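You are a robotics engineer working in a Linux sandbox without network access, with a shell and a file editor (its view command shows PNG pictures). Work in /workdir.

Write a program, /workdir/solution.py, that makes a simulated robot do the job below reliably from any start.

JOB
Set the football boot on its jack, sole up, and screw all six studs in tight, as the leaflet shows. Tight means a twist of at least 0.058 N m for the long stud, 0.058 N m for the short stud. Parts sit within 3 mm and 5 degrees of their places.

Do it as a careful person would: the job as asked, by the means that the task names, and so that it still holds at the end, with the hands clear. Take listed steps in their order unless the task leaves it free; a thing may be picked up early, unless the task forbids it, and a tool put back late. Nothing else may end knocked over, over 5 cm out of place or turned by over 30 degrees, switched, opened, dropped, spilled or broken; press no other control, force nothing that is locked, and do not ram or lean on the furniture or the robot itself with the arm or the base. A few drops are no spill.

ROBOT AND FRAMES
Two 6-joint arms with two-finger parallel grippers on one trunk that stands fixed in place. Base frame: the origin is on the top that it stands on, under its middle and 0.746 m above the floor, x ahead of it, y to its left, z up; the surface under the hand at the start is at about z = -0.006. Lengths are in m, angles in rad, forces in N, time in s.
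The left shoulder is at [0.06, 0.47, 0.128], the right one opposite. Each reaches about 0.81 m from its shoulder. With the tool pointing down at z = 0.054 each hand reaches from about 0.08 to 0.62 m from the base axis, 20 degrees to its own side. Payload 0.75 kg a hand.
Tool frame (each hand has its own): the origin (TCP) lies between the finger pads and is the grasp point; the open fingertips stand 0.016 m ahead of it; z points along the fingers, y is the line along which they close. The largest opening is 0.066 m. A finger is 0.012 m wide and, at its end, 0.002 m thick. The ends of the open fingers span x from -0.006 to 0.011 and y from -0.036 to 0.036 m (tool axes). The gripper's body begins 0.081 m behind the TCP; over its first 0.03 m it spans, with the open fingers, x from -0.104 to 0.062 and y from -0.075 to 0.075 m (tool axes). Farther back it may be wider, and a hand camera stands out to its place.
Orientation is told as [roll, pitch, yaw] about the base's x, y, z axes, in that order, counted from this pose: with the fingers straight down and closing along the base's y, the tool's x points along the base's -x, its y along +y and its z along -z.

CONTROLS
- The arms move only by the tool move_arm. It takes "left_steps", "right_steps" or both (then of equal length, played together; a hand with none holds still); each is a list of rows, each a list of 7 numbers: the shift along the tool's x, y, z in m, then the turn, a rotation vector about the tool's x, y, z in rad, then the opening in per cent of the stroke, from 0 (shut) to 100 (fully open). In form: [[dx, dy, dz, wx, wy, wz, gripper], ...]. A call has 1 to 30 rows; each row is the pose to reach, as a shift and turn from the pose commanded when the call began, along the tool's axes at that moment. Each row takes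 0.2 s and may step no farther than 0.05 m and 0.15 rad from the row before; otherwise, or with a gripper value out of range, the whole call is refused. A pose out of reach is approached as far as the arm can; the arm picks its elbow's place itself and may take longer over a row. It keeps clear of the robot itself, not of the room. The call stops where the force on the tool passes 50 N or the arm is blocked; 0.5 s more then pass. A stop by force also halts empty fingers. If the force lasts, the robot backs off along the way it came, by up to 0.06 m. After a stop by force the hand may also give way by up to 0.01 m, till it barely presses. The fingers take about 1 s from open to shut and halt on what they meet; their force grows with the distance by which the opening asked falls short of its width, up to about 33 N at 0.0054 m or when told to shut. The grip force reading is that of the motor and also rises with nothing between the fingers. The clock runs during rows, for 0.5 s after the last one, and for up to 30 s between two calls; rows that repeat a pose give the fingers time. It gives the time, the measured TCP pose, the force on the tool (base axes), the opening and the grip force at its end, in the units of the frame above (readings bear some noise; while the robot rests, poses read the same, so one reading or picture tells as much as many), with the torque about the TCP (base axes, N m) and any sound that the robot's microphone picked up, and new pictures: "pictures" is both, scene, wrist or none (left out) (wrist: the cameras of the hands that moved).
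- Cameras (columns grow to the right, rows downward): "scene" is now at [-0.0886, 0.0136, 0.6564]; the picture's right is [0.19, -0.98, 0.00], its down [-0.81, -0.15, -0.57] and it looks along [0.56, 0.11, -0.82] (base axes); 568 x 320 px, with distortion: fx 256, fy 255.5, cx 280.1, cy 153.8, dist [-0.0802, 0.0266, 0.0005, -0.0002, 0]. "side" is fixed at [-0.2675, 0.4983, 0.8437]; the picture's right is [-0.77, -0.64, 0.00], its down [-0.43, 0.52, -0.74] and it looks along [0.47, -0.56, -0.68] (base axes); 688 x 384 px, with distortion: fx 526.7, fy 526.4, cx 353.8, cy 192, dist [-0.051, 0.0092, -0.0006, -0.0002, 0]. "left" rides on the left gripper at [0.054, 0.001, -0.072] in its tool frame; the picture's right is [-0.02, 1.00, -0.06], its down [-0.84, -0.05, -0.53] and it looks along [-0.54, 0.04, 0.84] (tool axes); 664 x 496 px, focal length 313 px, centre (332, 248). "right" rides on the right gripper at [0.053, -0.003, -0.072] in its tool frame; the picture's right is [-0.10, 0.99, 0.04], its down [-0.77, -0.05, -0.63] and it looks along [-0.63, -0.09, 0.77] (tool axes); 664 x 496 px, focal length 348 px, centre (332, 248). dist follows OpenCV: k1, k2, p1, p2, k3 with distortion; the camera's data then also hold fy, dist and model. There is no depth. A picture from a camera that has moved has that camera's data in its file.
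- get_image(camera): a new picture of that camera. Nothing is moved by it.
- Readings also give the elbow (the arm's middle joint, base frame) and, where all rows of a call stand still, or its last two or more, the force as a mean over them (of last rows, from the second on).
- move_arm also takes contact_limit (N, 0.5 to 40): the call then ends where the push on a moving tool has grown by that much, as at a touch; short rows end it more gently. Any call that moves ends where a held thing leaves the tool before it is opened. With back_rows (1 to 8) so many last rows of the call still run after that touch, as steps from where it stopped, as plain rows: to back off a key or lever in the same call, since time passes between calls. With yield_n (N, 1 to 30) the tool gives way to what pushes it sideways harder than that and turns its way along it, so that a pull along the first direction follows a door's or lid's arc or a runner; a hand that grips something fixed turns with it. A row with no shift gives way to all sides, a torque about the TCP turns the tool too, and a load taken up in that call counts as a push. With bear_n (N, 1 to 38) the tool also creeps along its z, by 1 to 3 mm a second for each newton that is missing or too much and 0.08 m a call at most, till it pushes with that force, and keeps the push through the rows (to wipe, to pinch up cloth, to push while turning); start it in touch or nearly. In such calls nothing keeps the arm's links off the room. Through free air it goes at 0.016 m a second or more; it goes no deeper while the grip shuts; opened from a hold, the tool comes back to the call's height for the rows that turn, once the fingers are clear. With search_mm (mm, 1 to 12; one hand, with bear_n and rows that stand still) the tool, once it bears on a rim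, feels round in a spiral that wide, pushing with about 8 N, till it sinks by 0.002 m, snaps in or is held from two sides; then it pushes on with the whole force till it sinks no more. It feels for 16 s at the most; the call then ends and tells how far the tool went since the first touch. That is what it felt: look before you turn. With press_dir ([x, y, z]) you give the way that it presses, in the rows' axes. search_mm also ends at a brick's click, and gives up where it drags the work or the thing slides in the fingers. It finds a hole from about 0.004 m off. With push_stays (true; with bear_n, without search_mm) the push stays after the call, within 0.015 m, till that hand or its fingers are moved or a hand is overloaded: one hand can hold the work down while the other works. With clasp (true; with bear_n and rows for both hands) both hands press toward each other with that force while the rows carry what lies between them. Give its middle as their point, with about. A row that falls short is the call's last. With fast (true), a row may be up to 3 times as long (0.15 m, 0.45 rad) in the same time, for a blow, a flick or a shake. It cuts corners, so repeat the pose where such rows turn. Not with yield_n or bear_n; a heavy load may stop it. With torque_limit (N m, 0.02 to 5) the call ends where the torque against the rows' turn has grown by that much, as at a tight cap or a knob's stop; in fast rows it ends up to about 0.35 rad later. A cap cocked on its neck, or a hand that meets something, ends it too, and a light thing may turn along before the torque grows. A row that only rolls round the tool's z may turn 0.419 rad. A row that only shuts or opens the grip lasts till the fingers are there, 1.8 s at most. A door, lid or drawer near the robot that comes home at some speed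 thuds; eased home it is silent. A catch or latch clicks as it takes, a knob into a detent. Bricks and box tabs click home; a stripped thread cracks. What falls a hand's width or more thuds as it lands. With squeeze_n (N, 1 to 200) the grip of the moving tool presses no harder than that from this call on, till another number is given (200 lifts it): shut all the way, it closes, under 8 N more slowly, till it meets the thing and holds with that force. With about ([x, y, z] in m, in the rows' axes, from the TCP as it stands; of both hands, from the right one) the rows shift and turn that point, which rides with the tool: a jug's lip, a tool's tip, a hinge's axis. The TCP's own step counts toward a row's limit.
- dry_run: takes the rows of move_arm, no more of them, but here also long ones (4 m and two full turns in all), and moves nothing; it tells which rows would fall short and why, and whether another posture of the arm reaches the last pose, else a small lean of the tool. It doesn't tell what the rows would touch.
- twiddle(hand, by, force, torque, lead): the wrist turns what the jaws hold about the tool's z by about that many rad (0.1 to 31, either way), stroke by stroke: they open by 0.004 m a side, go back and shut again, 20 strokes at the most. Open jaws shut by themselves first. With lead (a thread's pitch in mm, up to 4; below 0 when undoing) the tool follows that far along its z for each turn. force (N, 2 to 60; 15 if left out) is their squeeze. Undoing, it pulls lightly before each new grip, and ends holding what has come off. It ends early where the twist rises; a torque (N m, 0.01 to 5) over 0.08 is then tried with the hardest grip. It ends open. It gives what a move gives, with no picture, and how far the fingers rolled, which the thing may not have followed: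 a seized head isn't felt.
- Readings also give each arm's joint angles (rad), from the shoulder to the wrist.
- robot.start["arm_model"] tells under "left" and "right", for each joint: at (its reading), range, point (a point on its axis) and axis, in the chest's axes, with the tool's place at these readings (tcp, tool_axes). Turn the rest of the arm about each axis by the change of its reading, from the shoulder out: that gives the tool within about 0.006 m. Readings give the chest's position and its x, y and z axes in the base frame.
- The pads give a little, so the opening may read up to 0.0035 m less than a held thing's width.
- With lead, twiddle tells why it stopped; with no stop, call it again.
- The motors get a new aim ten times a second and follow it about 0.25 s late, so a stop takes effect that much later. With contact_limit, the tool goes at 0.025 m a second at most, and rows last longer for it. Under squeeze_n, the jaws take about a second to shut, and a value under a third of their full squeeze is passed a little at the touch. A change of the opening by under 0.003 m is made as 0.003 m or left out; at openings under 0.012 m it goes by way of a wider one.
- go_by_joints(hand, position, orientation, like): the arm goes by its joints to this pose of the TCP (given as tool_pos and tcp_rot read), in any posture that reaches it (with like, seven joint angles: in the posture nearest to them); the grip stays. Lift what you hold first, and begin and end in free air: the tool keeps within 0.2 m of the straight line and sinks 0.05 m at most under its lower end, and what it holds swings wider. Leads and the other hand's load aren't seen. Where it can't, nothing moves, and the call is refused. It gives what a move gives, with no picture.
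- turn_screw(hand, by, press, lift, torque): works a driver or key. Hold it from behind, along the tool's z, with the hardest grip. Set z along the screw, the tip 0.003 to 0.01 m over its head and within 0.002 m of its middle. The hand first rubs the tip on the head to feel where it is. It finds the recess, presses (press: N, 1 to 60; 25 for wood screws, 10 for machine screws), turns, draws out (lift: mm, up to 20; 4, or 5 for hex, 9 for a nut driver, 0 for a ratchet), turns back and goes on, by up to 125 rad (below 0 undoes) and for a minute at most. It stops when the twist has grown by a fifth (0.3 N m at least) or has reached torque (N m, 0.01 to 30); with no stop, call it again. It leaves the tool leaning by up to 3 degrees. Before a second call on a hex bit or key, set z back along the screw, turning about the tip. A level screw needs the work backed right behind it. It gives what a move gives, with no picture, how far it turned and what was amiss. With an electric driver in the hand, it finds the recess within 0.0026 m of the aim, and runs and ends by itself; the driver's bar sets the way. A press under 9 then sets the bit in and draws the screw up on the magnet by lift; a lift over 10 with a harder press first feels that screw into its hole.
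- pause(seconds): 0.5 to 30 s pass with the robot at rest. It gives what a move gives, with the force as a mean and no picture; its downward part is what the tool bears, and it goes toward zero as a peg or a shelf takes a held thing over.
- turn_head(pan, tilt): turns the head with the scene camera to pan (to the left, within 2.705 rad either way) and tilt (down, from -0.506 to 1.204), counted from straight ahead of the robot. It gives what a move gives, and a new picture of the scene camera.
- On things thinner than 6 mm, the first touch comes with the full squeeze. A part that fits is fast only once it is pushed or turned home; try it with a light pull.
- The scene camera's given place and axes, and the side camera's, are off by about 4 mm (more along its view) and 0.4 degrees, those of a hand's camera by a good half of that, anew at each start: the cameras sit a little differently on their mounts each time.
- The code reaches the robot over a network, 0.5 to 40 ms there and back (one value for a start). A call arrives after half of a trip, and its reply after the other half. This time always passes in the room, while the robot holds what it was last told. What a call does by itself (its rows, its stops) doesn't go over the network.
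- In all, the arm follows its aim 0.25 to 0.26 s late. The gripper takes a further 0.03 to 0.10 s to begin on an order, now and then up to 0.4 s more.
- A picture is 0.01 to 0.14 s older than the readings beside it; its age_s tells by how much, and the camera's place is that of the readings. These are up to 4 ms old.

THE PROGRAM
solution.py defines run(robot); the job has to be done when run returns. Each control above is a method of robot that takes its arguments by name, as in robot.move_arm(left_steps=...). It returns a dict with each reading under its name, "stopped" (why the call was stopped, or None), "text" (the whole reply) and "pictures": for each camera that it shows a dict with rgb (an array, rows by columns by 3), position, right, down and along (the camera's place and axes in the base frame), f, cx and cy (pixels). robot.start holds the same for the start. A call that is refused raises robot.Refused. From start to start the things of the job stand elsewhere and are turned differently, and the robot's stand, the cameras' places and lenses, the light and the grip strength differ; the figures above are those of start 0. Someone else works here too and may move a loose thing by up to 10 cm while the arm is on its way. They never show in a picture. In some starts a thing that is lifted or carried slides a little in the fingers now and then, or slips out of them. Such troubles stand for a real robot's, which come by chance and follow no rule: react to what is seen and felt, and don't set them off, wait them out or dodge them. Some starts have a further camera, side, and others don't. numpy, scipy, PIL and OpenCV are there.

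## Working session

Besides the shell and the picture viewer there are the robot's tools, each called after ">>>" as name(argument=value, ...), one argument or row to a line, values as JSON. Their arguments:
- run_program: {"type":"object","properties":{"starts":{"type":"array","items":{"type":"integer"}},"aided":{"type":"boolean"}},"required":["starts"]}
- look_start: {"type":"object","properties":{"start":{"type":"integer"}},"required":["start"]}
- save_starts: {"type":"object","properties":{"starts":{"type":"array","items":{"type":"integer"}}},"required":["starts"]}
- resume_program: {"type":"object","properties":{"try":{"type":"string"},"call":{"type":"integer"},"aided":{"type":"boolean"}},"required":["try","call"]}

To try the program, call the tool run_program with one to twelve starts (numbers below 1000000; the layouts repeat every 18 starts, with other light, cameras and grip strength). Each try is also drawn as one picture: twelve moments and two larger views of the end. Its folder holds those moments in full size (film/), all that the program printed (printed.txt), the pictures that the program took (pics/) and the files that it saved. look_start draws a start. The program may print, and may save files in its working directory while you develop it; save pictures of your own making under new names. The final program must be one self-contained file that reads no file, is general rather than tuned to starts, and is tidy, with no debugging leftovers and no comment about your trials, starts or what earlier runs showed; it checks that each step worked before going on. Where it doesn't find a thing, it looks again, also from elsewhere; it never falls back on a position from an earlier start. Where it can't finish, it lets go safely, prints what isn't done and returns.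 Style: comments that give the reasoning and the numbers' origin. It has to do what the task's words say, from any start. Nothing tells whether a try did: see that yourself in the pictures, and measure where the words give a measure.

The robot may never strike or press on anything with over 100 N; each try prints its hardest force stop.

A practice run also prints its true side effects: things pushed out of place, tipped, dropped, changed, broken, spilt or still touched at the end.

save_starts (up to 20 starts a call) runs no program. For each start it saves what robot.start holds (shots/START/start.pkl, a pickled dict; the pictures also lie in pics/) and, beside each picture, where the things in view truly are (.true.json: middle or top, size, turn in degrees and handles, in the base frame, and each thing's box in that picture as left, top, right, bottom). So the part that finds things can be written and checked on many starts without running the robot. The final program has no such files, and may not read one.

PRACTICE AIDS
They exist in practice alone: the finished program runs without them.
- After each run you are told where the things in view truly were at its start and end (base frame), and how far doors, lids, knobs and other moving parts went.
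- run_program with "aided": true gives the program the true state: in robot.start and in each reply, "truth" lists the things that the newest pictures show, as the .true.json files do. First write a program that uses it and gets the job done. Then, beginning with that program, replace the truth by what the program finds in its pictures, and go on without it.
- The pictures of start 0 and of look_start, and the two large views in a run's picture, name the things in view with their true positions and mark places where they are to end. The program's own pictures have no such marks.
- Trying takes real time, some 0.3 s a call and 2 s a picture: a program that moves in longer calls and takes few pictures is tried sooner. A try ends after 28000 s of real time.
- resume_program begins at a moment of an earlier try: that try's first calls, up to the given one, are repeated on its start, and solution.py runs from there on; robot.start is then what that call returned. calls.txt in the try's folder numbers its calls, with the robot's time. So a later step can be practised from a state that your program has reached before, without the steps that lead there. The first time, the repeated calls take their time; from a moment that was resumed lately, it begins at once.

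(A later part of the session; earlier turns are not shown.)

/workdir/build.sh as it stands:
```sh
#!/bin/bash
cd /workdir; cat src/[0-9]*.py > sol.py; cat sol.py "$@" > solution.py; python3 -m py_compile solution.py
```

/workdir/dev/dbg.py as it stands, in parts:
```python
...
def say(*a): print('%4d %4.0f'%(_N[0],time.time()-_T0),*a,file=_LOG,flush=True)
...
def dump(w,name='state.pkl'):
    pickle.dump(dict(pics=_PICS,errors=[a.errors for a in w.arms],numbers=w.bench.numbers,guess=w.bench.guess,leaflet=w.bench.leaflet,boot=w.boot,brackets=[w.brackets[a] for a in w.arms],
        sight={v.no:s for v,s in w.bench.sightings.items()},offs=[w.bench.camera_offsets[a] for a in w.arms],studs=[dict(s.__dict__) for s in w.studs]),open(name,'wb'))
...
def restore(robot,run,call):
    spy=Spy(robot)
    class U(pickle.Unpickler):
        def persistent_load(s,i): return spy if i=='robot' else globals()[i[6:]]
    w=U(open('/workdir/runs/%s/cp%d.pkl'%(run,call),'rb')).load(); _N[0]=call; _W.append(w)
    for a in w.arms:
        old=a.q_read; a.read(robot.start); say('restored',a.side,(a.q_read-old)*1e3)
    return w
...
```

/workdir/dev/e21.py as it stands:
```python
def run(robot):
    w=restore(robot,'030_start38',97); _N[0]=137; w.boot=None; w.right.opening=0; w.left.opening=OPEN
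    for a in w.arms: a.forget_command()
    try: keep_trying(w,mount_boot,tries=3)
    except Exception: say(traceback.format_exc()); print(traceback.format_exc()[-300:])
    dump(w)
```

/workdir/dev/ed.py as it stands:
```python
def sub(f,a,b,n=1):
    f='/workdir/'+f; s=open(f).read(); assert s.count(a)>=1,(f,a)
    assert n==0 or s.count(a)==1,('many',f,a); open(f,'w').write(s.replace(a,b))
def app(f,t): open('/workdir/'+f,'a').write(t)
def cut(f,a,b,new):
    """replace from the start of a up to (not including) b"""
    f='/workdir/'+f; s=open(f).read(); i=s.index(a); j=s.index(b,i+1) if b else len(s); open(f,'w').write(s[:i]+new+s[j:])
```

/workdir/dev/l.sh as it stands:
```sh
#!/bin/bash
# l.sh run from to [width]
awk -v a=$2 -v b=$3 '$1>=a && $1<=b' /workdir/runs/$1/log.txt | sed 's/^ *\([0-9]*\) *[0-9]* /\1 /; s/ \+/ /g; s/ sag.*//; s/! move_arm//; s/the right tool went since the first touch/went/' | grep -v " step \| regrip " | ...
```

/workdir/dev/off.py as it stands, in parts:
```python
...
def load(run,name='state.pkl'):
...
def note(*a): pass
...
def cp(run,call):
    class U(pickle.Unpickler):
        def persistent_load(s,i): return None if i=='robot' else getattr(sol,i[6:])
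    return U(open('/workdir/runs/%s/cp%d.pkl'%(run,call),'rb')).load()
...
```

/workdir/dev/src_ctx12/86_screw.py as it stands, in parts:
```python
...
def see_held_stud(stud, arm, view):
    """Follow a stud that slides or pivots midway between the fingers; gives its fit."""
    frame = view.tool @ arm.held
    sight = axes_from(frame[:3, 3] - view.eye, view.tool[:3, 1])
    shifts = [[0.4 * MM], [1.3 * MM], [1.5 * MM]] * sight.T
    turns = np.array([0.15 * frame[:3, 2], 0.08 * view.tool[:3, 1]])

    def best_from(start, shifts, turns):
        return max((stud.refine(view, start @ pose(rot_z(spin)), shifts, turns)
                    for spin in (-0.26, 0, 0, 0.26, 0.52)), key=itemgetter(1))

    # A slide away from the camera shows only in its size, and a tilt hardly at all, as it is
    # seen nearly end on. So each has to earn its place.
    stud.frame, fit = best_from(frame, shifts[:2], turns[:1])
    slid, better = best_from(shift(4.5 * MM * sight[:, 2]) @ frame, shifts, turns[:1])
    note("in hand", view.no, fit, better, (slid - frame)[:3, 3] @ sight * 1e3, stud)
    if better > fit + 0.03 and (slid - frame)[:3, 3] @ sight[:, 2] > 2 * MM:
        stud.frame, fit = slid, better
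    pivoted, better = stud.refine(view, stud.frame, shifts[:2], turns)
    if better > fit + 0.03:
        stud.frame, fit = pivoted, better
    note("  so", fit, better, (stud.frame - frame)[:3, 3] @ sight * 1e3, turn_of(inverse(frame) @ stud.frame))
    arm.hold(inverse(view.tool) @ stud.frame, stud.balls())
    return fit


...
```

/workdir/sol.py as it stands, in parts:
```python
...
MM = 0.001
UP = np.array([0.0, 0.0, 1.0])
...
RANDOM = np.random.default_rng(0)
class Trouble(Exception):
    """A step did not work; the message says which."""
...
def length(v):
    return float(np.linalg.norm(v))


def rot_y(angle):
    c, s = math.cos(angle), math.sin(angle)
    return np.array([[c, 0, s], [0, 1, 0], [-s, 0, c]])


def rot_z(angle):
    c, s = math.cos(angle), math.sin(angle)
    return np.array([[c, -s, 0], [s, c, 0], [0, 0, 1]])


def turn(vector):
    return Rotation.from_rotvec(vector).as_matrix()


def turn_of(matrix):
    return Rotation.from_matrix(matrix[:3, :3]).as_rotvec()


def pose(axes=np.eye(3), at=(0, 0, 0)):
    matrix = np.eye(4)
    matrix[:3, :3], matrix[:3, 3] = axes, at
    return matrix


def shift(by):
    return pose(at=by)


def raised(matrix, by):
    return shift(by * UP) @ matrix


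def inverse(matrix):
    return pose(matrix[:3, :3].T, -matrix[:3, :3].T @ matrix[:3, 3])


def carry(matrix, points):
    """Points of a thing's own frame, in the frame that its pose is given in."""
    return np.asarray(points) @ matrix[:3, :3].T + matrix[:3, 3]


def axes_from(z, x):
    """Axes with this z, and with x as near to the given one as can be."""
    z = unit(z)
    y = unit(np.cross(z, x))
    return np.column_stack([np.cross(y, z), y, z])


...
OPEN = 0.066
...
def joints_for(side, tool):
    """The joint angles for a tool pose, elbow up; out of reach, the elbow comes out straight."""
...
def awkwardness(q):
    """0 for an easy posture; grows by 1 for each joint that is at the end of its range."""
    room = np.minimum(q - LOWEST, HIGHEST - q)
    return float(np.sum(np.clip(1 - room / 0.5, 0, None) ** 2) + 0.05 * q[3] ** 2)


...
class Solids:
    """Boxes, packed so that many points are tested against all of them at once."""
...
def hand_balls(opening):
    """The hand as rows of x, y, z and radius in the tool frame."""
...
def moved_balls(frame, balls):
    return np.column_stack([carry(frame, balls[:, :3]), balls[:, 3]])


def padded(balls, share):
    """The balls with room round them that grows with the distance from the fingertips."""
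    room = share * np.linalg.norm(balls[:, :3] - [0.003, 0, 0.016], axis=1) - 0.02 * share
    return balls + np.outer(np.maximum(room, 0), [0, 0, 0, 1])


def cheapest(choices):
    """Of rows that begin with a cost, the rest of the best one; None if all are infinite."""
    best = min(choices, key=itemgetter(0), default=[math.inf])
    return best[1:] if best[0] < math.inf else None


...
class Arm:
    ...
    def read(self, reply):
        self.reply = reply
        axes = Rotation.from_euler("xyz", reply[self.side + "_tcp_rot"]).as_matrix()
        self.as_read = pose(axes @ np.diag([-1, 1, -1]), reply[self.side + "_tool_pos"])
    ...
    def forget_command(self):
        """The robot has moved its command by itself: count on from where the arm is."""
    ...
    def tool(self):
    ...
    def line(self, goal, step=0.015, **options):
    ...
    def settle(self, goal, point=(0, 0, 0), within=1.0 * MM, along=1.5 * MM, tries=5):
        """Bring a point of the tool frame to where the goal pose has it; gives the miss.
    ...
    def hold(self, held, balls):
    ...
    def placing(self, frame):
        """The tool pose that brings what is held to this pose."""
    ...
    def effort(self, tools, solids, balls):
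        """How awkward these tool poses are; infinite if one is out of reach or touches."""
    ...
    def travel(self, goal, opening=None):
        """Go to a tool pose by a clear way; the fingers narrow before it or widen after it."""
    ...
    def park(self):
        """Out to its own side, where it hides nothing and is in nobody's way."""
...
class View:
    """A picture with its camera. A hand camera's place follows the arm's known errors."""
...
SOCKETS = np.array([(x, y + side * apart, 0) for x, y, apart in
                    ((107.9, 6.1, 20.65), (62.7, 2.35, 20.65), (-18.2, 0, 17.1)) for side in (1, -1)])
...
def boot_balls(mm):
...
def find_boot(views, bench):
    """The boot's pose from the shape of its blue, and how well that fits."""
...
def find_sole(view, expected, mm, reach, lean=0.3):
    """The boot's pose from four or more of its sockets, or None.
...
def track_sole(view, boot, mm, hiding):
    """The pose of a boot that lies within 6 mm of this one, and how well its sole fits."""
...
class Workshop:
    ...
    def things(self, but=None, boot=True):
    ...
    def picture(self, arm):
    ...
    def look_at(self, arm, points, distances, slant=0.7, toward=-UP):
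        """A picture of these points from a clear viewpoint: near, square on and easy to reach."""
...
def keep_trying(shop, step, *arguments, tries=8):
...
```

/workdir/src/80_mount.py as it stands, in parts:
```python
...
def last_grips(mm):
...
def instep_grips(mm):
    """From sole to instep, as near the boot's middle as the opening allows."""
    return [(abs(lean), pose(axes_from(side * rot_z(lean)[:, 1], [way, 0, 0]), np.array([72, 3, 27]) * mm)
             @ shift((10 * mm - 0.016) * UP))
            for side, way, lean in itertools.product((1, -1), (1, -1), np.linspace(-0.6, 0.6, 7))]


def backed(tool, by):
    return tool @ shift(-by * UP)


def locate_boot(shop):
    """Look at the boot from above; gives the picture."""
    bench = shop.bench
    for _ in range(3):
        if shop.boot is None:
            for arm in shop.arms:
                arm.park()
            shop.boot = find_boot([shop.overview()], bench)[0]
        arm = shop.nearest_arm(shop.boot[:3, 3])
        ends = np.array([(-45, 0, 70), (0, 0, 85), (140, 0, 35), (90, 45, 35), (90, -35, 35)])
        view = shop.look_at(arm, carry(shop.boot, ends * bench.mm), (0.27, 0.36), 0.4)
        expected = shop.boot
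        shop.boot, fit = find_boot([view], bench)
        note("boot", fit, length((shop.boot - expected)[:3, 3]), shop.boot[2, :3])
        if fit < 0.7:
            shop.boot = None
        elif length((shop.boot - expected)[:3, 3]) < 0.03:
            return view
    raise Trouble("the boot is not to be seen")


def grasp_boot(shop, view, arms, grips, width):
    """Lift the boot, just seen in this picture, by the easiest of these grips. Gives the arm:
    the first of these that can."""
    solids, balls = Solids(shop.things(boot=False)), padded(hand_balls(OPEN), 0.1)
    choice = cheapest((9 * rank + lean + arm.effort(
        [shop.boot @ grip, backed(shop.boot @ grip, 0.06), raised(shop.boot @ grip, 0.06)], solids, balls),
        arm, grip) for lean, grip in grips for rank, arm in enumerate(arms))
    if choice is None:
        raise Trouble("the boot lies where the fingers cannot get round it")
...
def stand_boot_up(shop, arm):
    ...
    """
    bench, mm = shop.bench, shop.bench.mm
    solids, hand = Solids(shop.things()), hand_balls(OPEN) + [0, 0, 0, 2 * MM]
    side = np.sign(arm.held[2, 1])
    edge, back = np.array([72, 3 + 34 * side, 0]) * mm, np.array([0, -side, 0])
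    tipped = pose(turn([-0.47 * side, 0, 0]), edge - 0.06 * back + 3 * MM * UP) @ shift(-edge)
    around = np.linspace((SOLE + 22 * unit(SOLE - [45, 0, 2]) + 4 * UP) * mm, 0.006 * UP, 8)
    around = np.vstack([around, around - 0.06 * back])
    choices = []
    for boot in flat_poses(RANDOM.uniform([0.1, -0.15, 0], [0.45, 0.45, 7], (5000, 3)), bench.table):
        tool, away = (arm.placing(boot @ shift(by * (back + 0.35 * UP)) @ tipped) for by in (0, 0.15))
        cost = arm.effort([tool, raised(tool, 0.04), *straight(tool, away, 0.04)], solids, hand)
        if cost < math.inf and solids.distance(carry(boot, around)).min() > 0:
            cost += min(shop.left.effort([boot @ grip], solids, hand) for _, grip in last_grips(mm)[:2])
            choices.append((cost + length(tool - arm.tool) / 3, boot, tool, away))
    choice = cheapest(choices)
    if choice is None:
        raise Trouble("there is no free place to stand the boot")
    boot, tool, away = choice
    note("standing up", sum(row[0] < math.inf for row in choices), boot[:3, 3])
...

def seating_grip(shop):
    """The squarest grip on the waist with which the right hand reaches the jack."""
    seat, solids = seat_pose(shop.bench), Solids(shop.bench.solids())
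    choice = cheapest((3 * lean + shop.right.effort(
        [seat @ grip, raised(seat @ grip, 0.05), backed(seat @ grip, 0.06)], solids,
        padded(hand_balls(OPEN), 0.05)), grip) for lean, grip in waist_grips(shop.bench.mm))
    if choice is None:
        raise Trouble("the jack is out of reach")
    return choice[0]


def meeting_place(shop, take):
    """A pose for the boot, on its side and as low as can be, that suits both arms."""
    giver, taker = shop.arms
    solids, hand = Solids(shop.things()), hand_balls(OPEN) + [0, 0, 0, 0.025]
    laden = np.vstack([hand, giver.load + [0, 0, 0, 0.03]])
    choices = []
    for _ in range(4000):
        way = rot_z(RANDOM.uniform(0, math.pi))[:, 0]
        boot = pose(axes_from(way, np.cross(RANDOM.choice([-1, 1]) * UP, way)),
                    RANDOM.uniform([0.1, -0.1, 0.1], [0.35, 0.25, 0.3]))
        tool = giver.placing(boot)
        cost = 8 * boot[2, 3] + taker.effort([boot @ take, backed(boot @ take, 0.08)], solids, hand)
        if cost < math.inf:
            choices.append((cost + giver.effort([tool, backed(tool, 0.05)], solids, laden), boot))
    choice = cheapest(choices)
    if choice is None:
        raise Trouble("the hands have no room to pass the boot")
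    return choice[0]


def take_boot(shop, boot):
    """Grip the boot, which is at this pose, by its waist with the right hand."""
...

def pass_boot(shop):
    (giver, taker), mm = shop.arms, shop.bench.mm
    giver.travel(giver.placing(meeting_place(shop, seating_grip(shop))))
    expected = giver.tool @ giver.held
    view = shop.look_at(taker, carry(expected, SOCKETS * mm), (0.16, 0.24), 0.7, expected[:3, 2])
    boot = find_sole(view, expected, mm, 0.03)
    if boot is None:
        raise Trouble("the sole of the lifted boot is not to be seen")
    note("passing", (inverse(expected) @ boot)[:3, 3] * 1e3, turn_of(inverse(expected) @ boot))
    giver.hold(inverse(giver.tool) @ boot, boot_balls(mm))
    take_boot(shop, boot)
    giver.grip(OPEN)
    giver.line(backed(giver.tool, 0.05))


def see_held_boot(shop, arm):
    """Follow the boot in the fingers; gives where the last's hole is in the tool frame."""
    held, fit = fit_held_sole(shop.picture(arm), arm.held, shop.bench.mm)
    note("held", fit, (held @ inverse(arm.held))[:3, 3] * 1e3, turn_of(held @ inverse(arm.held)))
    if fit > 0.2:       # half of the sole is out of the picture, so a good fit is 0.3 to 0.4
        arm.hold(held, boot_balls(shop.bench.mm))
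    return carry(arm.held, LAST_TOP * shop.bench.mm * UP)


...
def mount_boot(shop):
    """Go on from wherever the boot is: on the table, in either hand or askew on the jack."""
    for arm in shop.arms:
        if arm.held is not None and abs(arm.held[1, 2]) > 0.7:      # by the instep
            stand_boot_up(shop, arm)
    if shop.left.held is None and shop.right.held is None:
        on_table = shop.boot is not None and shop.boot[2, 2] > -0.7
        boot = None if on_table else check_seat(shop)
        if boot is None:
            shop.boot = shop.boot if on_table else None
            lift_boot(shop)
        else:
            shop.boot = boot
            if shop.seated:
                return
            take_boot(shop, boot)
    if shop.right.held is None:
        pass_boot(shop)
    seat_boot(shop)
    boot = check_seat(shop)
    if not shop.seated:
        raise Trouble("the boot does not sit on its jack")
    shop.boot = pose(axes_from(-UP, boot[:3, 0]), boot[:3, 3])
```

```bash
cd /workdir && python3 - <<'E'
import sys; sys.path.insert(0,'dev')
from ed import *
f='src/80_mount.py'
cut(f,'def grasp_boot','def seating_grip','''def grasp_boot(shop, view, grips, width, lift):
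    """Lift the boot, just seen in this picture, by the left hand's easiest of these grips."""
    arm, solids, balls = shop.left, Solids(shop.things(boot=False)), padded(hand_balls(OPEN), 0.1)
    choice = cheapest((lean + arm.effort([shop.boot @ grip, backed(shop.boot @ grip, 0.06),
                                          raised(shop.boot @ grip, lift + 0.01)], solids, balls), grip)
                      for lean, grip in grips)
    if choice is None:
        raise Trouble("the boot lies where the fingers cannot get round it")
    grip = choice[0]
    arm.other.park()
    arm.travel(backed(shop.boot @ grip, 0.06), OPEN)
    expected = shop.boot @ grip
    shop.boot, fit = find_boot([view, shop.picture(arm)], shop.bench)
    note("boot close", fit, (shop.boot @ grip - expected)[:3, 3] * 1e3, shop.boot[2, :3])
    if fit < 0.65 or length((shop.boot @ grip - expected)[:2, 3]) > 0.012:
        raise Trouble("the boot is no longer where it was seen")
    arm.settle(backed(shop.boot @ grip, 0.045), within=2 * MM, along=5 * MM)
    arm.line(shop.boot @ grip, 0.01)
    arm.settle(shop.boot @ grip, within=2 * MM)
    if abs(arm.grip(0) - width) > 0.007:
        arm.grip(OPEN)
        arm.line(backed(arm.tool, 0.06))
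        raise Trouble("the fingers did not close on the boot")
    note("grasped", arm)
    arm.hold(inverse(arm.tool) @ shop.boot, boot_balls(shop.bench.mm))
    shop.boot = None
    arm.line(raised(arm.tool, lift), 0.008)


def pivoted(held, by):
    """A held pose, turned about the line through the middles of the pads."""
    return pose(rot_y(by), 0.008 * UP) @ raised(held, -0.008)


def lift_boot(shop):
    """Get the boot into one of the hands, however it rests."""
    view, arm, mm = locate_boot(shop), shop.left, shop.bench.mm
    if shop.boot[2, 2] > 0.7:
        grasp_boot(shop, view, last_grips(mm), 26 * mm, 0.05)
    elif shop.boot[2, 2] < -0.7:
        take_boot(shop, shop.boot)
    else:       # held ahead of its balance point, it swings till it hangs heel down
        grasp_boot(shop, view, instep_grips(mm), 54 * mm, 0.13)
        arm.hold(max((pivoted(arm.held, by) for by in np.arange(-2.4, 2.4, 0.1)),
                     key=lambda held: (arm.tool @ held)[2, 0]), boot_balls(mm))


''')
sub(f,'''    """A pose for the boot, on its side and as low as can be, that suits both arms."""''','''    """A pose for the boot, its sole upright and as low as can be, that suits both arms."""''')
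sub(f,'''    choices = []
    for _ in range(4000):
        way = rot_z(RANDOM.uniform(0, math.pi))[:, 0]
        boot = pose(axes_from(way, np.cross(RANDOM.choice([-1, 1]) * UP, way)),''','''    hanging, choices = abs(giver.held[1, 2]) > 0.7, []
    for _ in range(4000):
        way = rot_z(RANDOM.uniform(0, math.pi))[:, 0]
        boot = pose(axes_from(way, UP if hanging else np.cross(RANDOM.choice([-1, 1]) * UP, way)),''')
cut(f,'def pass_boot','def see_held_boot','''def pass_boot(shop):
    (giver, taker), mm, take = shop.arms, shop.bench.mm, seating_grip(shop)
    giver.travel(giver.placing(meeting_place(shop, take)))
    expected = giver.tool @ giver.held
    view = shop.look_at(taker, carry(expected, SOCKETS * mm), (0.16, 0.24), 0.7, expected[:3, 2])
    found = (find_sole(view, giver.tool @ pivoted(giver.held, by), mm, 0.03)
             for by in (0, 0.4, -0.4, 0.8, -0.8, 1.2, -1.2))
    boot = next((boot for boot in found
                 if boot is not None and track_sole(view, boot, mm, None)[1] > 0.3), None)
    if boot is None:
        raise Trouble("the sole of the lifted boot is not to be seen")
    note("passing", (inverse(expected) @ boot)[:3, 3] * 1e3, turn_of(inverse(expected) @ boot), track_sole(view, boot, mm, None)[1])
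    giver.hold(inverse(giver.tool) @ boot, boot_balls(mm))
    if taker.effort([boot @ take], Solids(shop.things()), hand_balls(OPEN)) == math.inf:
        raise Trouble("the lifted boot has swung out of the other hand's reach")
    take_boot(shop, boot)
    giver.grip(OPEN)
    giver.line(backed(giver.tool, 0.05))


''')
cut(f,'    for arm in shop.arms:\n        if arm.held is not None and abs','    if shop.left.held is None and shop.right.held is None','')
sub('src/86_screw.py','pivoted, better','tilted, better',0)
E
grep -n "pivoted\|tilted" src/86_screw.py; ./build.sh dev/dbg.py; cd dev; cat > t65.py <<'E'
# track fit in the passing views of past runs; meeting place for a hanging boot
from off import *
import glob,time
fits=[]
for d in sorted(glob.glob('../runs/040_*')+glob.glob('../runs/039_*')):
    run=d.split('/')[-1]
    calls=sorted(int(f.split('cp')[-1][:-4]) for f in glob.glob(d+'/cp*'))
    S=pickle.load(open(d+'/state.pkl','rb')); s=cp(run,calls[1]); s.boot=None; mm=s.bench.mm
    k=[k for k,p in enumerate(S['pics']) if any(n[0]=='passing' for n in p.get('note',[]))][-1]; p=S['pics'][k]
    for a in s.arms: a.read(p['reply'])
    v=View(dict(p['pic'],rgb=cv2.imread(d+'/v%03d.png'%k)[...,::-1]),s.right)
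    bs=[find_sole(v,s.left.tool@inverse(g),mm,.03) for _,g in last_grips(mm)[:2]]
    fits.append([round(track_sole(v,b,mm,None)[1],2) for b in bs if b is not None])
    if run[:3]=='040' and int(run[-3:])%3==0:
        out=[]
        for k in (3,10,15,26):
            g=instep_grips(mm)[k][1]; boot=pose(turn([-np.sign(g[1,2])*math.pi/2,0,0])); tool=boot@g
            s.left.hold(max((pivoted(inverse(g),by) for by in np.arange(-2.4,2.4,.1)),key=lambda h:(tool@h)[2,0]),boot_balls(mm))
            try: b=meeting_place(s,seating_grip(s)); out.append((np.round(b[:3,3],2).tolist(),round(awkwardness(joints_for('right',b@seating_grip(s))),1)))
            except Trouble: out.append(None)
        print(run,out)
print(fits)
E
python3 t65.py
```

```text
38:    tilted, better = stud.refine(view, stud.frame, shifts[:2], turns)
40:        stud.frame, fit = tilted, better
040_start120 [([0.11, 0.2, 0.12], 0.3), ([0.12, 0.16, 0.13], 0.2), ([0.3, 0.14, 0.12], 0.3), ([0.12, 0.17, 0.13], 0.2)]
040_start123 [([0.34, 0.16, 0.11], 0.3), ([0.11, 0.21, 0.1], 0.3), ([0.11, -0.06, 0.12], 0.2), ([0.15, -0.02, 0.12], 0.1)]
040_start126 [([0.13, 0.17, 0.13], 0.2), ([0.28, 0.09, 0.12], 0.2), ([0.29, 0.15, 0.12], 0.3), ([0.1, 0.21, 0.12], 0.3)]
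040_start129 [([0.27, 0.08, 0.11], 0.2), ([0.12, 0.17, 0.12], 0.3), ([0.28, -0.01, 0.12], 0.2), ([0.26, 0.09, 0.12], 0.2)]
[[0.66], [0.57], [0.54], [0.64], [0.51], [0.6], [0.6], [0.58], [0.67], [0.64], [0.63], [0.68], [0.58], [0.61], [0.62], [0.62], [0.58], [0.62], [0.6], [0.56], [0.66], [0.6], [0.6], [0.58]]
```

```bash
cd /workdir && python3 - <<'E'
import sys; sys.path.insert(0,'dev')
from ed import *
f='src/80_mount.py'
sub(f,'def meeting_place','''def letting_go(arm, tool):
    """Back from this pose till the fingers are well clear of their load."""
    return backed(tool, 0.05 - arm.load[:, 2].min(initial=0))


def meeting_place''')
sub(f,'giver.effort([tool, backed(tool, 0.05)]','giver.effort([tool, letting_go(giver, tool)]')
sub(f,'''    giver.grip(OPEN)
    giver.line(backed(giver.tool, 0.05))''','''    away = letting_go(giver, giver.tool)
    giver.grip(OPEN)
    giver.line(away)''')
E
cat > dev/e31.py <<'E'

def run(robot):
    w=restore(robot,'040_start128',122); _N[0]=133; a=w.left; a.opening=0; a.forget_command(); w.right.forget_command(); w.boot=None
    try: keep_trying(w,mount_boot,tries=4)
    except Exception: say(traceback.format_exc()); print(traceback.format_exc()[-100:])
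    print(w.seated); dump(w)
E
./build.sh dev/dbg.py dev/e31.py
```

```text
(no output)
```

>>> resume_program(
  try="040_start128",
  call=133,
  aided=true,
)

```text
start 128: the program ran to its end; ended at 437 s after 45 calls; force stops 0; side effects: none; picture: runs/048_start128/film.png
truly, at the start (base frame, m): football boot middle [0.244, 0.239, 0.035], turned 150.0 degrees; long stud middle [0.143, 0.042, 0.003], turned 59.0 degrees; long stud middle [0.261, -0.28, 0.003], turned 76.0 degrees; short stud middle [0.107, -0.066, 0.003], turned -162.0 degrees; short stud middle [0.322, -0.028, 0.003], turned 168.0 degrees; short stud middle [0.294, -0.166, 0.003], turned 3.0 degrees; short stud middle [0.144, -0.25, 0.003], turned 143.0 degrees; leaflet middle [0.486, -0.096, 0.128], turned -107.0 degrees
truly, at the end (base frame, m): football boot middle [0.247, 0.003, 0.065], turned -102.0 degrees; long stud middle [0.105, 0.01, 0.003], turned 174.0 degrees; long stud middle [0.171, -0.268, 0.003], turned 102.0 degrees; short stud middle [0.121, 0.166, 0.003], turned 139.0 degrees; short stud middle [0.268, -0.288, 0.003], turned 149.0 degrees; short stud middle [0.294, -0.166, 0.003], turned 3.0 degrees; short stud middle [0.144, -0.25, 0.003], turned 143.0 degrees; leaflet middle [0.486, -0.096, 0.128], turned -107.0 degrees
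True
```

```bash
cd /workdir && dev/l.sh $(ls runs | tail -1) 123 999 130
```

```text
137 seated 0 0.092 [ 1.46 -9.4 -4.24] [0. 0. 0.06]
142 boot 0.950 0.014 [ 0.1 0.98 -0.15]
144 boot close 0.938 [-2.17 1.31 4.5 ] [ 0.17 0.98 -0.14]
147 grasped w55.7 g32 F[-1.8 -0.3 4.1] T[ 0.04 -0.22 0.12]
152 passing [62.77 69.22 -0.37] [ 0.1 -0.02 -1.42] 0.460
154 nearer 0.430 [155.94 207.05 211.65]
166 held 0.377 [ 3.83 -0.98 1.06] [-0.02 -0.01 0.02]
169 held 0.448 [ 0.49 -0.16 0.26] [ 0.01 -0. 0. ]
171 held 0.447 [-0.1 0.33 -0.28] [-0. 0. -0.]
174 held 0.454 [-1.7 0.1 1.2] [-0. 0.17 -0.03]
174 searched [ 0.43 -2.12 -14.7 ] slope -0.005 w51.3 g32 F[ -6.4 -15.7 8.6] T[ 0.18 0.09 -0.05]
178 seated 10 0.709 [ 0.35 1.11 -1.75] [-0.01 -0. -0.02]
```

```bash
cd /workdir && python3 - <<'E'
import cv2,numpy as np,glob,os
d='runs/048_start128/'
a=[cv2.resize(cv2.imread(d+'v%03d.png'%k),(332,248)) for k in (3,4,5,6)]
F=sorted(glob.glob(d+'film/*')); print([os.path.basename(f) for f in F], cv2.imread(F[0]).shape)
b=[cv2.resize(cv2.imread(f),(443,249)) for f in F[4:10]]
M=np.zeros((248+498,1329,3),np.uint8); M[:248,:1328]=np.hstack(a); M[248:497]=np.hstack(b[:3]); M[497:]=np.hstack(b[3:])
os.path.exists('dev/v.png') and os.remove('dev/v.png'); cv2.imwrite('dev/v.png',M)
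E
sed -n '148,167p' runs/048_start128/calls.txt | tr '\n' ';'
```

```text
['00_333s.png', '01_333s.png', '02_348s.png', '03_348s.png', '04_367s.png', '05_367s.png', '06_391s.png', '07_391s.png', '08_415s.png', '09_415s.png', '10_437s.png', '11_437s.png'] (400, 640, 3)
148 372.6 s move_arm;149 377.0 s move_arm;150 382.8 s move_arm;151 383.7 s move_arm;152 383.7 s get_image;153 390.6 s move_arm;154 390.6 s get_image;155 391.8 s move_arm;156 393.5 s move_arm;157 394.4 s move_arm;158 395.4 s move_arm;159 396.3 s move_arm;160 397.2 s move_arm;161 398.1 s move_arm;162 399.5 s move_arm;163 400.6 s move_arm;164 402.5 s move_arm;165 408.7 s move_arm;166 408.7 s get_image;167 415.5 s move_arm;
```

View /workdir/dev/v.png

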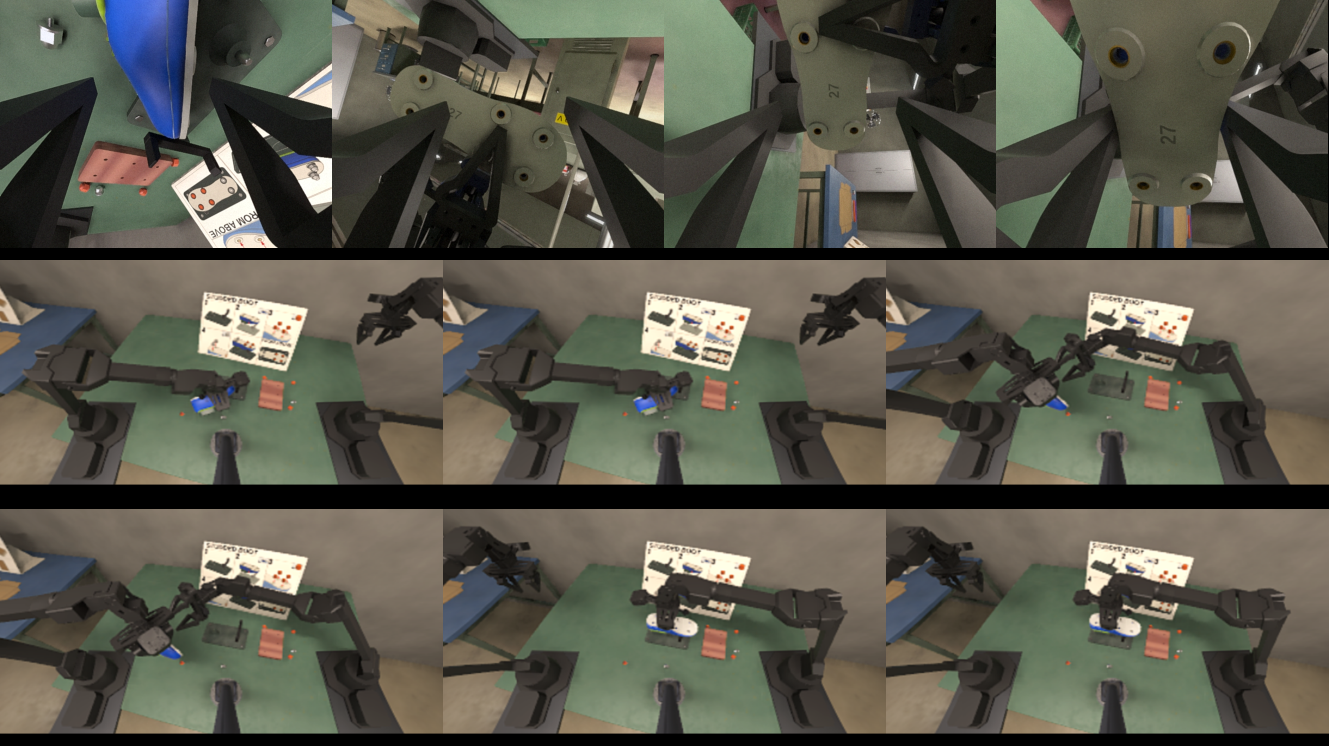

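```bash
cd /workdir && python3 - <<'E'
import sys; sys.path.insert(0,'dev')
from ed import *
f='src/80_mount.py'
cut(f,'    else:       # held ahead','def seating_grip','''    else:       # held ahead of its balance point, it may swing till it hangs heel down
        grasp_boot(shop, view, instep_grips(mm), 54 * mm, 0.13)
        arm.held = max((pivoted(arm.held, by) for by in np.arange(-2.4, 2.4, 0.1)),
                       key=lambda held: (arm.tool @ held)[2, 0])
        arm.load = np.vstack([arm.load, moved_balls(arm.held, boot_balls(mm))])


''')
sub(f,'for by in (0, 0.4, -0.4, 0.8, -0.8, 1.2, -1.2))','for by in sorted(np.linspace(-1.6, 1.6, 9), key=abs))')
cut(f,'    """From sole to instep','def backed','''    """From sole to instep, as near the boot's middle as the opening allows. A lean toward the
    toe leaves the waist free for the other hand."""
    return [(abs(side * lean - 0.4),
             pose(axes_from(side * rot_z(lean)[:, 1], [way, 0, 0]), np.array([72, 3, 27]) * mm)
             @ shift((10 * mm - 0.016) * UP))
            for side, way, lean in itertools.product((1, -1), (1, -1), np.linspace(-0.6, 0.6, 7))]


''')
E
./build.sh dev/dbg.py dev/e31.py
```

```text
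(no output)
```

>>> resume_program(
  try="040_start128",
  call=133,
  aided=true,
)

```text
start 128: the program ran to its end; ended at 366 s after 15 calls; force stops 0; side effects: none; picture: runs/049_start128/film.png
truly, at the start (base frame, m): football boot middle [0.244, 0.239, 0.035], turned 150.0 degrees; long stud middle [0.143, 0.042, 0.003], turned 59.0 degrees; long stud middle [0.261, -0.28, 0.003], turned 76.0 degrees; short stud middle [0.107, -0.066, 0.003], turned -162.0 degrees; short stud middle [0.322, -0.028, 0.003], turned 168.0 degrees; short stud middle [0.294, -0.166, 0.003], turned 3.0 degrees; short stud middle [0.144, -0.25, 0.003], turned 143.0 degrees; leaflet middle [0.486, -0.096, 0.128], turned -107.0 degrees
truly, at the end (base frame, m): football boot middle [0.091, 0.071, 0.029], turned -80.0 degrees; long stud middle [0.096, 0.007, 0.003], turned -89.0 degrees; long stud middle [0.171, -0.268, 0.003], turned 102.0 degrees; short stud middle [0.065, 0.092, 0.003], turned -173.0 degrees; short stud middle [0.268, -0.288, 0.003], turned 149.0 degrees; short stud middle [0.294, -0.166, 0.003], turned 3.0 degrees; short stud middle [0.144, -0.25, 0.003], turned 143.0 degrees; leaflet middle [0.486, -0.096, 0.128], turned -107.0 degrees
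g
    raise Trouble(reason)
<run_path>.Trouble: the boot lies where the fingers cannot get round it

False
```

```bash
cd /workdir && dev/l.sh $(ls runs | tail -1) 123 999 130 | grep -v held; ./build.sh dev/dbg.py dev/e21.py
```

```text
137 seated 0 0.098 [ 1.29 7.72 -2.23] [ 0. 0. -0.03]
142 boot 0.961 0.011 [0.12 0.99 0.05]
142 TROUBLE the boot lies where the fingers cannot get round it
144 boot 0.955 0.005 [0.08 1. 0.06]
144 TROUBLE the boot lies where the fingers cannot get round it
146 boot 0.956 0.003 [0.02 1. 0.05]
146 TROUBLE the boot lies where the fingers cannot get round it
148 boot 0.957 0.007 [-0.12 0.99 0.02]
148 TROUBLE the boot lies where the fingers cannot get round it
148 Traceback (most recent call last):
```

>>> resume_program(
  try="030_start38",
  call=137,
  aided=true,
)

```text
start 38: the program ran to its end; ended at 493 s after 46 calls; force stops 0; side effects: none; picture: runs/050_start38/film.png
truly, at the start (base frame, m): football boot middle [0.244, 0.239, 0.035], turned 150.0 degrees; long stud middle [0.143, 0.042, 0.003], turned 59.0 degrees; long stud middle [0.261, -0.28, 0.003], turned 76.0 degrees; short stud middle [0.107, -0.066, 0.003], turned -162.0 degrees; short stud middle [0.322, -0.028, 0.003], turned 168.0 degrees; short stud middle [0.294, -0.166, 0.003], turned 3.0 degrees; short stud middle [0.144, -0.25, 0.003], turned 143.0 degrees; leaflet middle [0.486, -0.096, 0.128], turned -107.0 degrees
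truly, at the end (base frame, m): football boot middle [0.247, 0.003, 0.065], turned -103.0 degrees; long stud middle [0.138, 0.092, 0.003], turned -101.0 degrees; long stud middle [0.261, -0.28, 0.003], turned 76.0 degrees; short stud middle [0.193, 0.137, 0.003], turned 150.0 degrees; short stud middle [0.141, 0.115, 0.003], turned 149.0 degrees; short stud middle [0.294, -0.166, 0.003], turned 3.0 degrees; short stud middle [0.144, -0.25, 0.003], turned 143.0 degrees; leaflet middle [0.486, -0.096, 0.128], turned -107.0 degrees
```

```bash
cd /workdir && dev/l.sh $(ls runs | tail -1) 123 999 130 | grep -v held
```

```text
142 seated 0 0.061 [-2.12 -2.22 4.33] [0. 0. 0.03]
147 boot 0.928 0.013 [ 0.1 -0.97 -0.2 ]
151 boot close 0.897 [ -1.45 -1.1 -11.02] [ 0.05 -0.99 -0.15]
154 grasped w58.2 g32 F[ 1.1 -3.5 2.2] T[ 0.12 0.08 -0.13]
159 passing [ 49.44 -60.37 -1.49] [0.05 0.03 1.31] 0.581
162 nearer 0.597 [273.78 151.73 174.18]
179 searched [ 0.44 1.07 -16.31] slope 0.001 w51.6 g32 F[ -4.9 -13.2 5.9] T[-0.18 0.05 -0.1 ]
183 seated 10 0.728 [ 1.64 -0.85 0.69] [ 0. 0. -0.01]
```

```bash
cd /workdir; python3 dev/final.py; ./build.sh dev/dbg.py
```

```text
lines 2617 longest 109 False []
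```

>>> run_program(
  starts=[132,133,134,135,136,137,138,139,140,141,142,143],
  aided=false,
)

```text
start 132: the program ran to its end; ended at 1348 s after 854 calls; force stops 0; side effects: none; picture: runs/051_start132/film.png
truly, at the start (base frame, m): football boot middle [0.233, 0.288, 0.029], turned -157.0 degrees; long stud middle [0.306, -0.076, -0.002], turned -85.0 degrees; long stud middle [0.189, 0.121, -0.002], turned 96.0 degrees; short stud middle [0.417, -0.074, -0.002], turned 46.0 degrees; short stud middle [0.151, -0.025, -0.002], turned 93.0 degrees; short stud middle [0.314, 0.139, -0.001], turned -177.0 degrees; short stud middle [0.291, 0.024, 0.007], turned 60.0 degrees; leaflet middle [0.576, -0.009, 0.124], turned -94.0 degrees
truly, at the end (base frame, m): football boot middle [0.274, 0.044, 0.058], turned -97.0 degrees; long stud middle [0.269, 0.106, 0.102], turned -15.0 degrees; long stud middle [0.301, 0.102, 0.102], turned 161.0 degrees; short stud middle [0.247, -0.01, 0.1], turned 109.0 degrees; short stud middle [0.285, -0.015, 0.1], turned 61.0 degrees; short stud middle [0.255, 0.032, 0.1], turned 130.0 degrees; short stud middle [0.293, 0.027, 0.1], turned 146.0 degrees
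Done: the boot sits on its jack and all six studs are tight.

start 133: the program ran to its end; ended at 1473 s after 945 calls; force stops 0; side effects: none; picture: runs/051_start133/film.png
truly, at the start (base frame, m): football boot middle [0.287, 0.248, 0.032], turned -110.0 degrees; long stud middle [0.265, -0.012, 0.001], turned -67.0 degrees; long stud middle [0.237, 0.04, 0.001], turned 105.0 degrees; short stud middle [0.224, -0.047, 0.001], turned -122.0 degrees; short stud middle [0.47, -0.179, 0.001], turned 62.0 degrees; short stud middle [0.286, 0.102, 0.01], turned 49.0 degrees; short stud middle [0.483, -0.114, 0.001], turned -61.0 degrees; leaflet middle [0.612, 0.173, 0.126], turned -80.0 degrees
truly, at the end (base frame, m): football boot middle [0.318, 0.058, 0.061], turned -83.0 degrees; long stud middle [0.299, 0.117, 0.105], turned -43.0 degrees; long stud middle [0.331, 0.121, 0.105], turned -144.0 degrees; short stud middle [0.302, 0.042, 0.103], turned -49.0 degrees; short stud middle [0.304, -0.001, 0.102], turned -113.0 degrees; short stud middle [0.341, 0.046, 0.103], turned 176.0 degrees; short stud middle [0.343, 0.004, 0.102], turned 69.0 degrees
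Done: the boot sits on its jack and all six studs are tight.

start 134: the program ran to its end; ended at 1387 s after 877 calls; force stops 0; side effects: none; picture: runs/051_start134/film.png
truly, at the start (base frame, m): football boot middle [0.276, 0.222, 0.037], turned -154.0 degrees; long stud middle [0.194, -0.173, 0.005], turned 167.0 degrees; long stud middle [0.287, -0.052, 0.015], turned -51.0 degrees; short stud middle [0.308, -0.163, 0.005], turned 40.0 degrees; short stud middle [0.368, -0.079, 0.005], turned 149.0 degrees; short stud middle [0.229, 0.08, 0.005], turned 148.0 degrees; short stud middle [0.291, -0.323, 0.005], turned 81.0 degrees; leaflet middle [0.532, -0.184, 0.131], turned -98.0 degrees
truly, at the end (base frame, m): football boot middle [0.29, -0.025, 0.066], turned -98.0 degrees; long stud middle [0.287, 0.037, 0.111], turned 171.0 degrees; long stud middle [0.319, 0.033, 0.111], turned 3.0 degrees; short stud middle [0.3, -0.086, 0.108], turned 109.0 degrees; short stud middle [0.27, -0.038, 0.109], turned 151.0 degrees; short stud middle [0.309, -0.044, 0.109], turned 15.0 degrees; short stud middle [0.261, -0.08, 0.108], turned 148.0 degrees; leaflet middle [0.532, -0.184, 0.131], turned -98.0 degrees
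Done: the boot sits on its jack and all six studs are tight.

start 135: the program ran to its end; ended at 1041 s after 434 calls; force stops 0; side effects: none; picture: runs/051_start135/film.png
truly, at the start (base frame, m): football boot middle [0.226, 0.215, 0.039], turned -118.0 degrees; long stud middle [0.277, -0.036, 0.016], turned 35.0 degrees; long stud middle [0.282, -0.301, 0.006], turned 55.0 degrees; short stud middle [0.344, -0.071, 0.016], turned 7.0 degrees; short stud middle [0.315, -0.12, 0.006], turned -107.0 degrees; short stud middle [0.247, 0.047, 0.016], turned 64.0 degrees; short stud middle [0.234, -0.223, 0.006], turned 134.0 degrees; leaflet middle [0.524, 0.059, 0.132], turned -60.0 degrees
truly, at the end (base frame, m): football boot middle [0.279, -0.032, 0.07], turned -127.0 degrees; long stud middle [0.197, -0.115, 0.006], turned -180.0 degrees; long stud middle [0.282, -0.301, 0.006], turned 55.0 degrees; short stud middle [0.425, -0.113, 0.006], turned -3.0 degrees; short stud middle [0.315, -0.12, 0.006], turned -107.0 degrees; short stud middle [0.124, 0.091, 0.006], turned -60.0 degrees; short stud middle [0.234, -0.223, 0.006], turned 134.0 degrees
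Not done, because the boot is not to be seen: the boot is not on its jack, and 6 studs are not tight.

start 136: the program ran to its end; ended at 1322 s after 893 calls; force stops 0; side effects: none; picture: runs/051_start136/film.png
truly, at the start (base frame, m): football boot middle [0.219, 0.255, 0.033], turned -104.0 degrees; long stud middle [0.378, -0.231, 0.001], turned 82.0 degrees; long stud middle [0.285, -0.225, 0.001], turned 105.0 degrees; short stud middle [0.405, 0.096, 0.001], turned -136.0 degrees; short stud middle [0.398, -0.055, 0.001], turned -13.0 degrees; short stud middle [0.281, 0.055, 0.01], turned -9.0 degrees; short stud middle [0.207, -0.093, 0.001], turned -161.0 degrees; leaflet middle [0.581, 0.027, 0.126], turned -90.0 degrees
truly, at the end (base frame, m): football boot middle [0.282, 0.037, 0.064], turned -91.0 degrees; long stud middle [0.27, 0.101, 0.11], turned 140.0 degrees; long stud middle [0.304, 0.1, 0.11], turned -115.0 degrees; short stud middle [0.304, 0.021, 0.108], turned -4.0 degrees; short stud middle [0.264, 0.021, 0.108], turned 148.0 degrees; short stud middle [0.26, -0.023, 0.107], turned 135.0 degrees; short stud middle [0.3, -0.024, 0.108], turned 107.0 degrees
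Done: the boot sits on its jack and all six studs are tight.

start 137: the program ran to its end; ended at 1533 s after 925 calls; force stops 1, the hardest at 52 N; side effects: none; picture: runs/051_start137/film.png
truly, at the start (base frame, m): football boot middle [0.359, 0.169, 0.03], turned 176.0 degrees; long stud middle [0.336, -0.126, -0.001], turned 157.0 degrees; long stud middle [0.253, -0.013, 0.008], turned 175.0 degrees; short stud middle [0.357, -0.234, -0.001], turned 121.0 degrees; short stud middle [0.155, 0.024, -0.001], turned 52.0 degrees; short stud middle [0.247, -0.091, 0.008], turned -151.0 degrees; short stud middle [0.106, -0.209, -0.001], turned -177.0 degrees; leaflet middle [0.522, -0.101, 0.124], turned -100.0 degrees
truly, at the end (base frame, m): football boot middle [0.254, -0.022, 0.061], turned -101.0 degrees; long stud middle [0.256, 0.041, 0.106], turned -52.0 degrees; long stud middle [0.288, 0.034, 0.104], turned 168.0 degrees; short stud middle [0.274, -0.042, 0.102], turned -73.0 degrees; short stud middle [0.224, -0.076, 0.104], turned -75.0 degrees; short stud middle [0.235, -0.034, 0.104], turned 103.0 degrees; short stud middle [0.262, -0.083, 0.102], turned -74.0 degrees
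Done: the boot sits on its jack and all six studs are tight.

start 138: the program ran to its end; ended at 1345 s after 868 calls; force stops 0; side effects: none; picture: runs/051_start138/film.png
truly, at the start (base frame, m): football boot middle [0.208, 0.14, 0.034], turned -138.0 degrees; long stud middle [0.213, -0.08, 0.002], turned 7.0 degrees; long stud middle [0.369, -0.038, 0.002], turned 11.0 degrees; short stud middle [0.281, -0.045, 0.011], turned -5.0 degrees; short stud middle [0.271, 0.007, 0.011], turned 115.0 degrees; short stud middle [0.38, -0.176, 0.002], turned -93.0 degrees; short stud middle [0.188, -0.14, 0.002], turned -96.0 degrees; leaflet middle [0.529, 0.082, 0.127], turned -71.0 degrees
truly, at the end (base frame, m): football boot middle [0.263, -0.014, 0.064], turned -83.0 degrees; long stud middle [0.276, 0.051, 0.11], turned 104.0 degrees; long stud middle [0.243, 0.047, 0.11], turned 126.0 degrees; short stud middle [0.287, -0.027, 0.107], turned 138.0 degrees; short stud middle [0.25, -0.076, 0.107], turned 87.0 degrees; short stud middle [0.29, -0.071, 0.107], turned 128.0 degrees; short stud middle [0.248, -0.032, 0.107], turned 135.0 degrees
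Done: the boot sits on its jack and all six studs are tight.

start 139: the program ran to its end; ended at 1322 s after 819 calls; force stops 0; side effects: none; picture: runs/051_start139/film.png
truly, at the start (base frame, m): football boot middle [0.363, 0.158, 0.034], turned -167.0 degrees; long stud middle [0.28, 0.068, 0.002], turned -93.0 degrees; long stud middle [0.175, 0.052, 0.002], turned -126.0 degrees; short stud middle [0.333, -0.101, 0.002], turned 142.0 degrees; short stud middle [0.117, -0.195, 0.002], turned -161.0 degrees; short stud middle [0.396, -0.045, 0.002], turned -58.0 degrees; short stud middle [0.388, 0.037, 0.002], turned -30.0 degrees; leaflet middle [0.537, -0.117, 0.128], turned -99.0 degrees
truly, at the end (base frame, m): football boot middle [0.255, -0.033, 0.065], turned -106.0 degrees; long stud middle [0.259, 0.031, 0.11], turned 20.0 degrees; long stud middle [0.292, 0.022, 0.11], turned -107.0 degrees; short stud middle [0.272, -0.054, 0.108], turned 155.0 degrees; short stud middle [0.256, -0.095, 0.107], turned 134.0 degrees; short stud middle [0.218, -0.084, 0.107], turned 179.0 degrees; short stud middle [0.233, -0.043, 0.108], turned -22.0 degrees
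Done: the boot sits on its jack and all six studs are tight.

start 140: the program ran to its end; ended at 1387 s after 869 calls; force stops 0; side effects: none; picture: runs/051_start140/film.png
truly, at the start (base frame, m): football boot middle [0.236, 0.244, 0.035], turned 175.0 degrees; long stud middle [0.315, -0.022, 0.003], turned 5.0 degrees; long stud middle [0.193, -0.117, 0.003], turned 5.0 degrees; short stud middle [0.254, -0.109, 0.003], turned -33.0 degrees; short stud middle [0.373, -0.169, 0.003], turned -127.0 degrees; short stud middle [0.176, 0.003, 0.005], turned 139.0 degrees; short stud middle [0.273, 0.1, 0.003], turned 50.0 degrees; leaflet middle [0.524, -0.055, 0.128], turned -95.0 degrees
truly, at the end (base frame, m): football boot middle [0.239, -0.001, 0.066], turned -97.0 degrees; long stud middle [0.268, 0.06, 0.113], turned 97.0 degrees; long stud middle [0.234, 0.064, 0.113], turned 24.0 degrees; short stud middle [0.21, -0.059, 0.11], turned 113.0 degrees; short stud middle [0.251, -0.063, 0.11], turned -116.0 degrees; short stud middle [0.219, -0.014, 0.11], turned -148.0 degrees; short stud middle [0.26, -0.019, 0.11], turned 75.0 degrees
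Done: the boot sits on its jack and all six studs are tight.

start 141: the program ran to its end; ended at 1456 s after 922 calls; force stops 0; side effects: none; picture: runs/051_start141/film.png
truly, at the start (base frame, m): football boot middle [0.155, 0.234, 0.038], turned -175.0 degrees; long stud middle [0.184, -0.168, 0.006], turned -51.0 degrees; long stud middle [0.414, -0.069, 0.006], turned 37.0 degrees; short stud middle [0.228, -0.29, 0.006], turned 100.0 degrees; short stud middle [0.269, 0.0, 0.016], turned -180.0 degrees; short stud middle [0.336, 0.09, 0.006], turned -157.0 degrees; short stud middle [0.221, -0.112, 0.006], turned 48.0 degrees; leaflet middle [0.532, 0.055, 0.131], turned -84.0 degrees
truly, at the end (base frame, m): football boot middle [0.247, 0.025, 0.069], turned -83.0 degrees; long stud middle [0.227, 0.086, 0.115], turned 37.0 degrees; long stud middle [0.261, 0.091, 0.115], turned 40.0 degrees; short stud middle [0.231, 0.007, 0.113], turned 76.0 degrees; short stud middle [0.272, 0.012, 0.113], turned -94.0 degrees; short stud middle [0.274, -0.033, 0.112], turned 83.0 degrees; short stud middle [0.233, -0.038, 0.112], turned 131.0 degrees
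Done: the boot sits on its jack and all six studs are tight.

start 142: the program ran to its end; ended at 1255 s after 795 calls; force stops 0; side effects: none; picture: runs/051_start142/film.png
truly, at the start (base frame, m): football boot middle [0.265, 0.266, 0.036], turned -132.0 degrees; long stud middle [0.223, 0.044, 0.005], turned -34.0 degrees; long stud middle [0.171, -0.087, 0.005], turned 53.0 degrees; short stud middle [0.434, -0.137, 0.005], turned -119.0 degrees; short stud middle [0.276, 0.085, 0.014], turned 164.0 degrees; short stud middle [0.421, 0.127, 0.005], turned -69.0 degrees; short stud middle [0.33, -0.224, 0.005], turned 38.0 degrees; leaflet middle [0.605, 0.098, 0.13], turned -87.0 degrees
truly, at the end (base frame, m): football boot middle [0.291, 0.079, 0.066], turned -88.0 degrees; long stud middle [0.309, 0.142, 0.111], turned -27.0 degrees; long stud middle [0.276, 0.141, 0.111], turned -4.0 degrees; short stud middle [0.312, 0.021, 0.108], turned -150.0 degrees; short stud middle [0.313, 0.065, 0.109], turned 26.0 degrees; short stud middle [0.274, 0.063, 0.109], turned 89.0 degrees; short stud middle [0.272, 0.02, 0.108], turned -126.0 degrees
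Done: the boot sits on its jack and all six studs are tight.

start 143: the program ran to its end; ended at 1415 s after 894 calls; force stops 0; side effects: none; picture: runs/051_start143/film.png
truly, at the start (base frame, m): football boot middle [0.173, 0.209, 0.033], turned -134.0 degrees; long stud middle [0.094, -0.102, 0.001], turned 89.0 degrees; long stud middle [0.127, -0.245, 0.001], turned -179.0 degrees; short stud middle [0.372, 0.034, 0.001], turned 112.0 degrees; short stud middle [0.091, -0.159, 0.001], turned -101.0 degrees; short stud middle [0.163, 0.009, 0.001], turned 109.0 degrees; short stud middle [0.161, -0.268, 0.001], turned -127.0 degrees
truly, at the end (base frame, m): football boot middle [0.242, 0.015, 0.064], turned -100.0 degrees; long stud middle [0.241, 0.081, 0.11], turned -22.0 degrees; long stud middle [0.275, 0.075, 0.11], turned -72.0 degrees; short stud middle [0.222, 0.003, 0.108], turned 168.0 degrees; short stud middle [0.251, -0.047, 0.107], turned 102.0 degrees; short stud middle [0.262, -0.004, 0.108], turned 101.0 degrees; short stud middle [0.211, -0.04, 0.108], turned -37.0 degrees
Done: the boot sits on its jack and all six studs are tight.
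```

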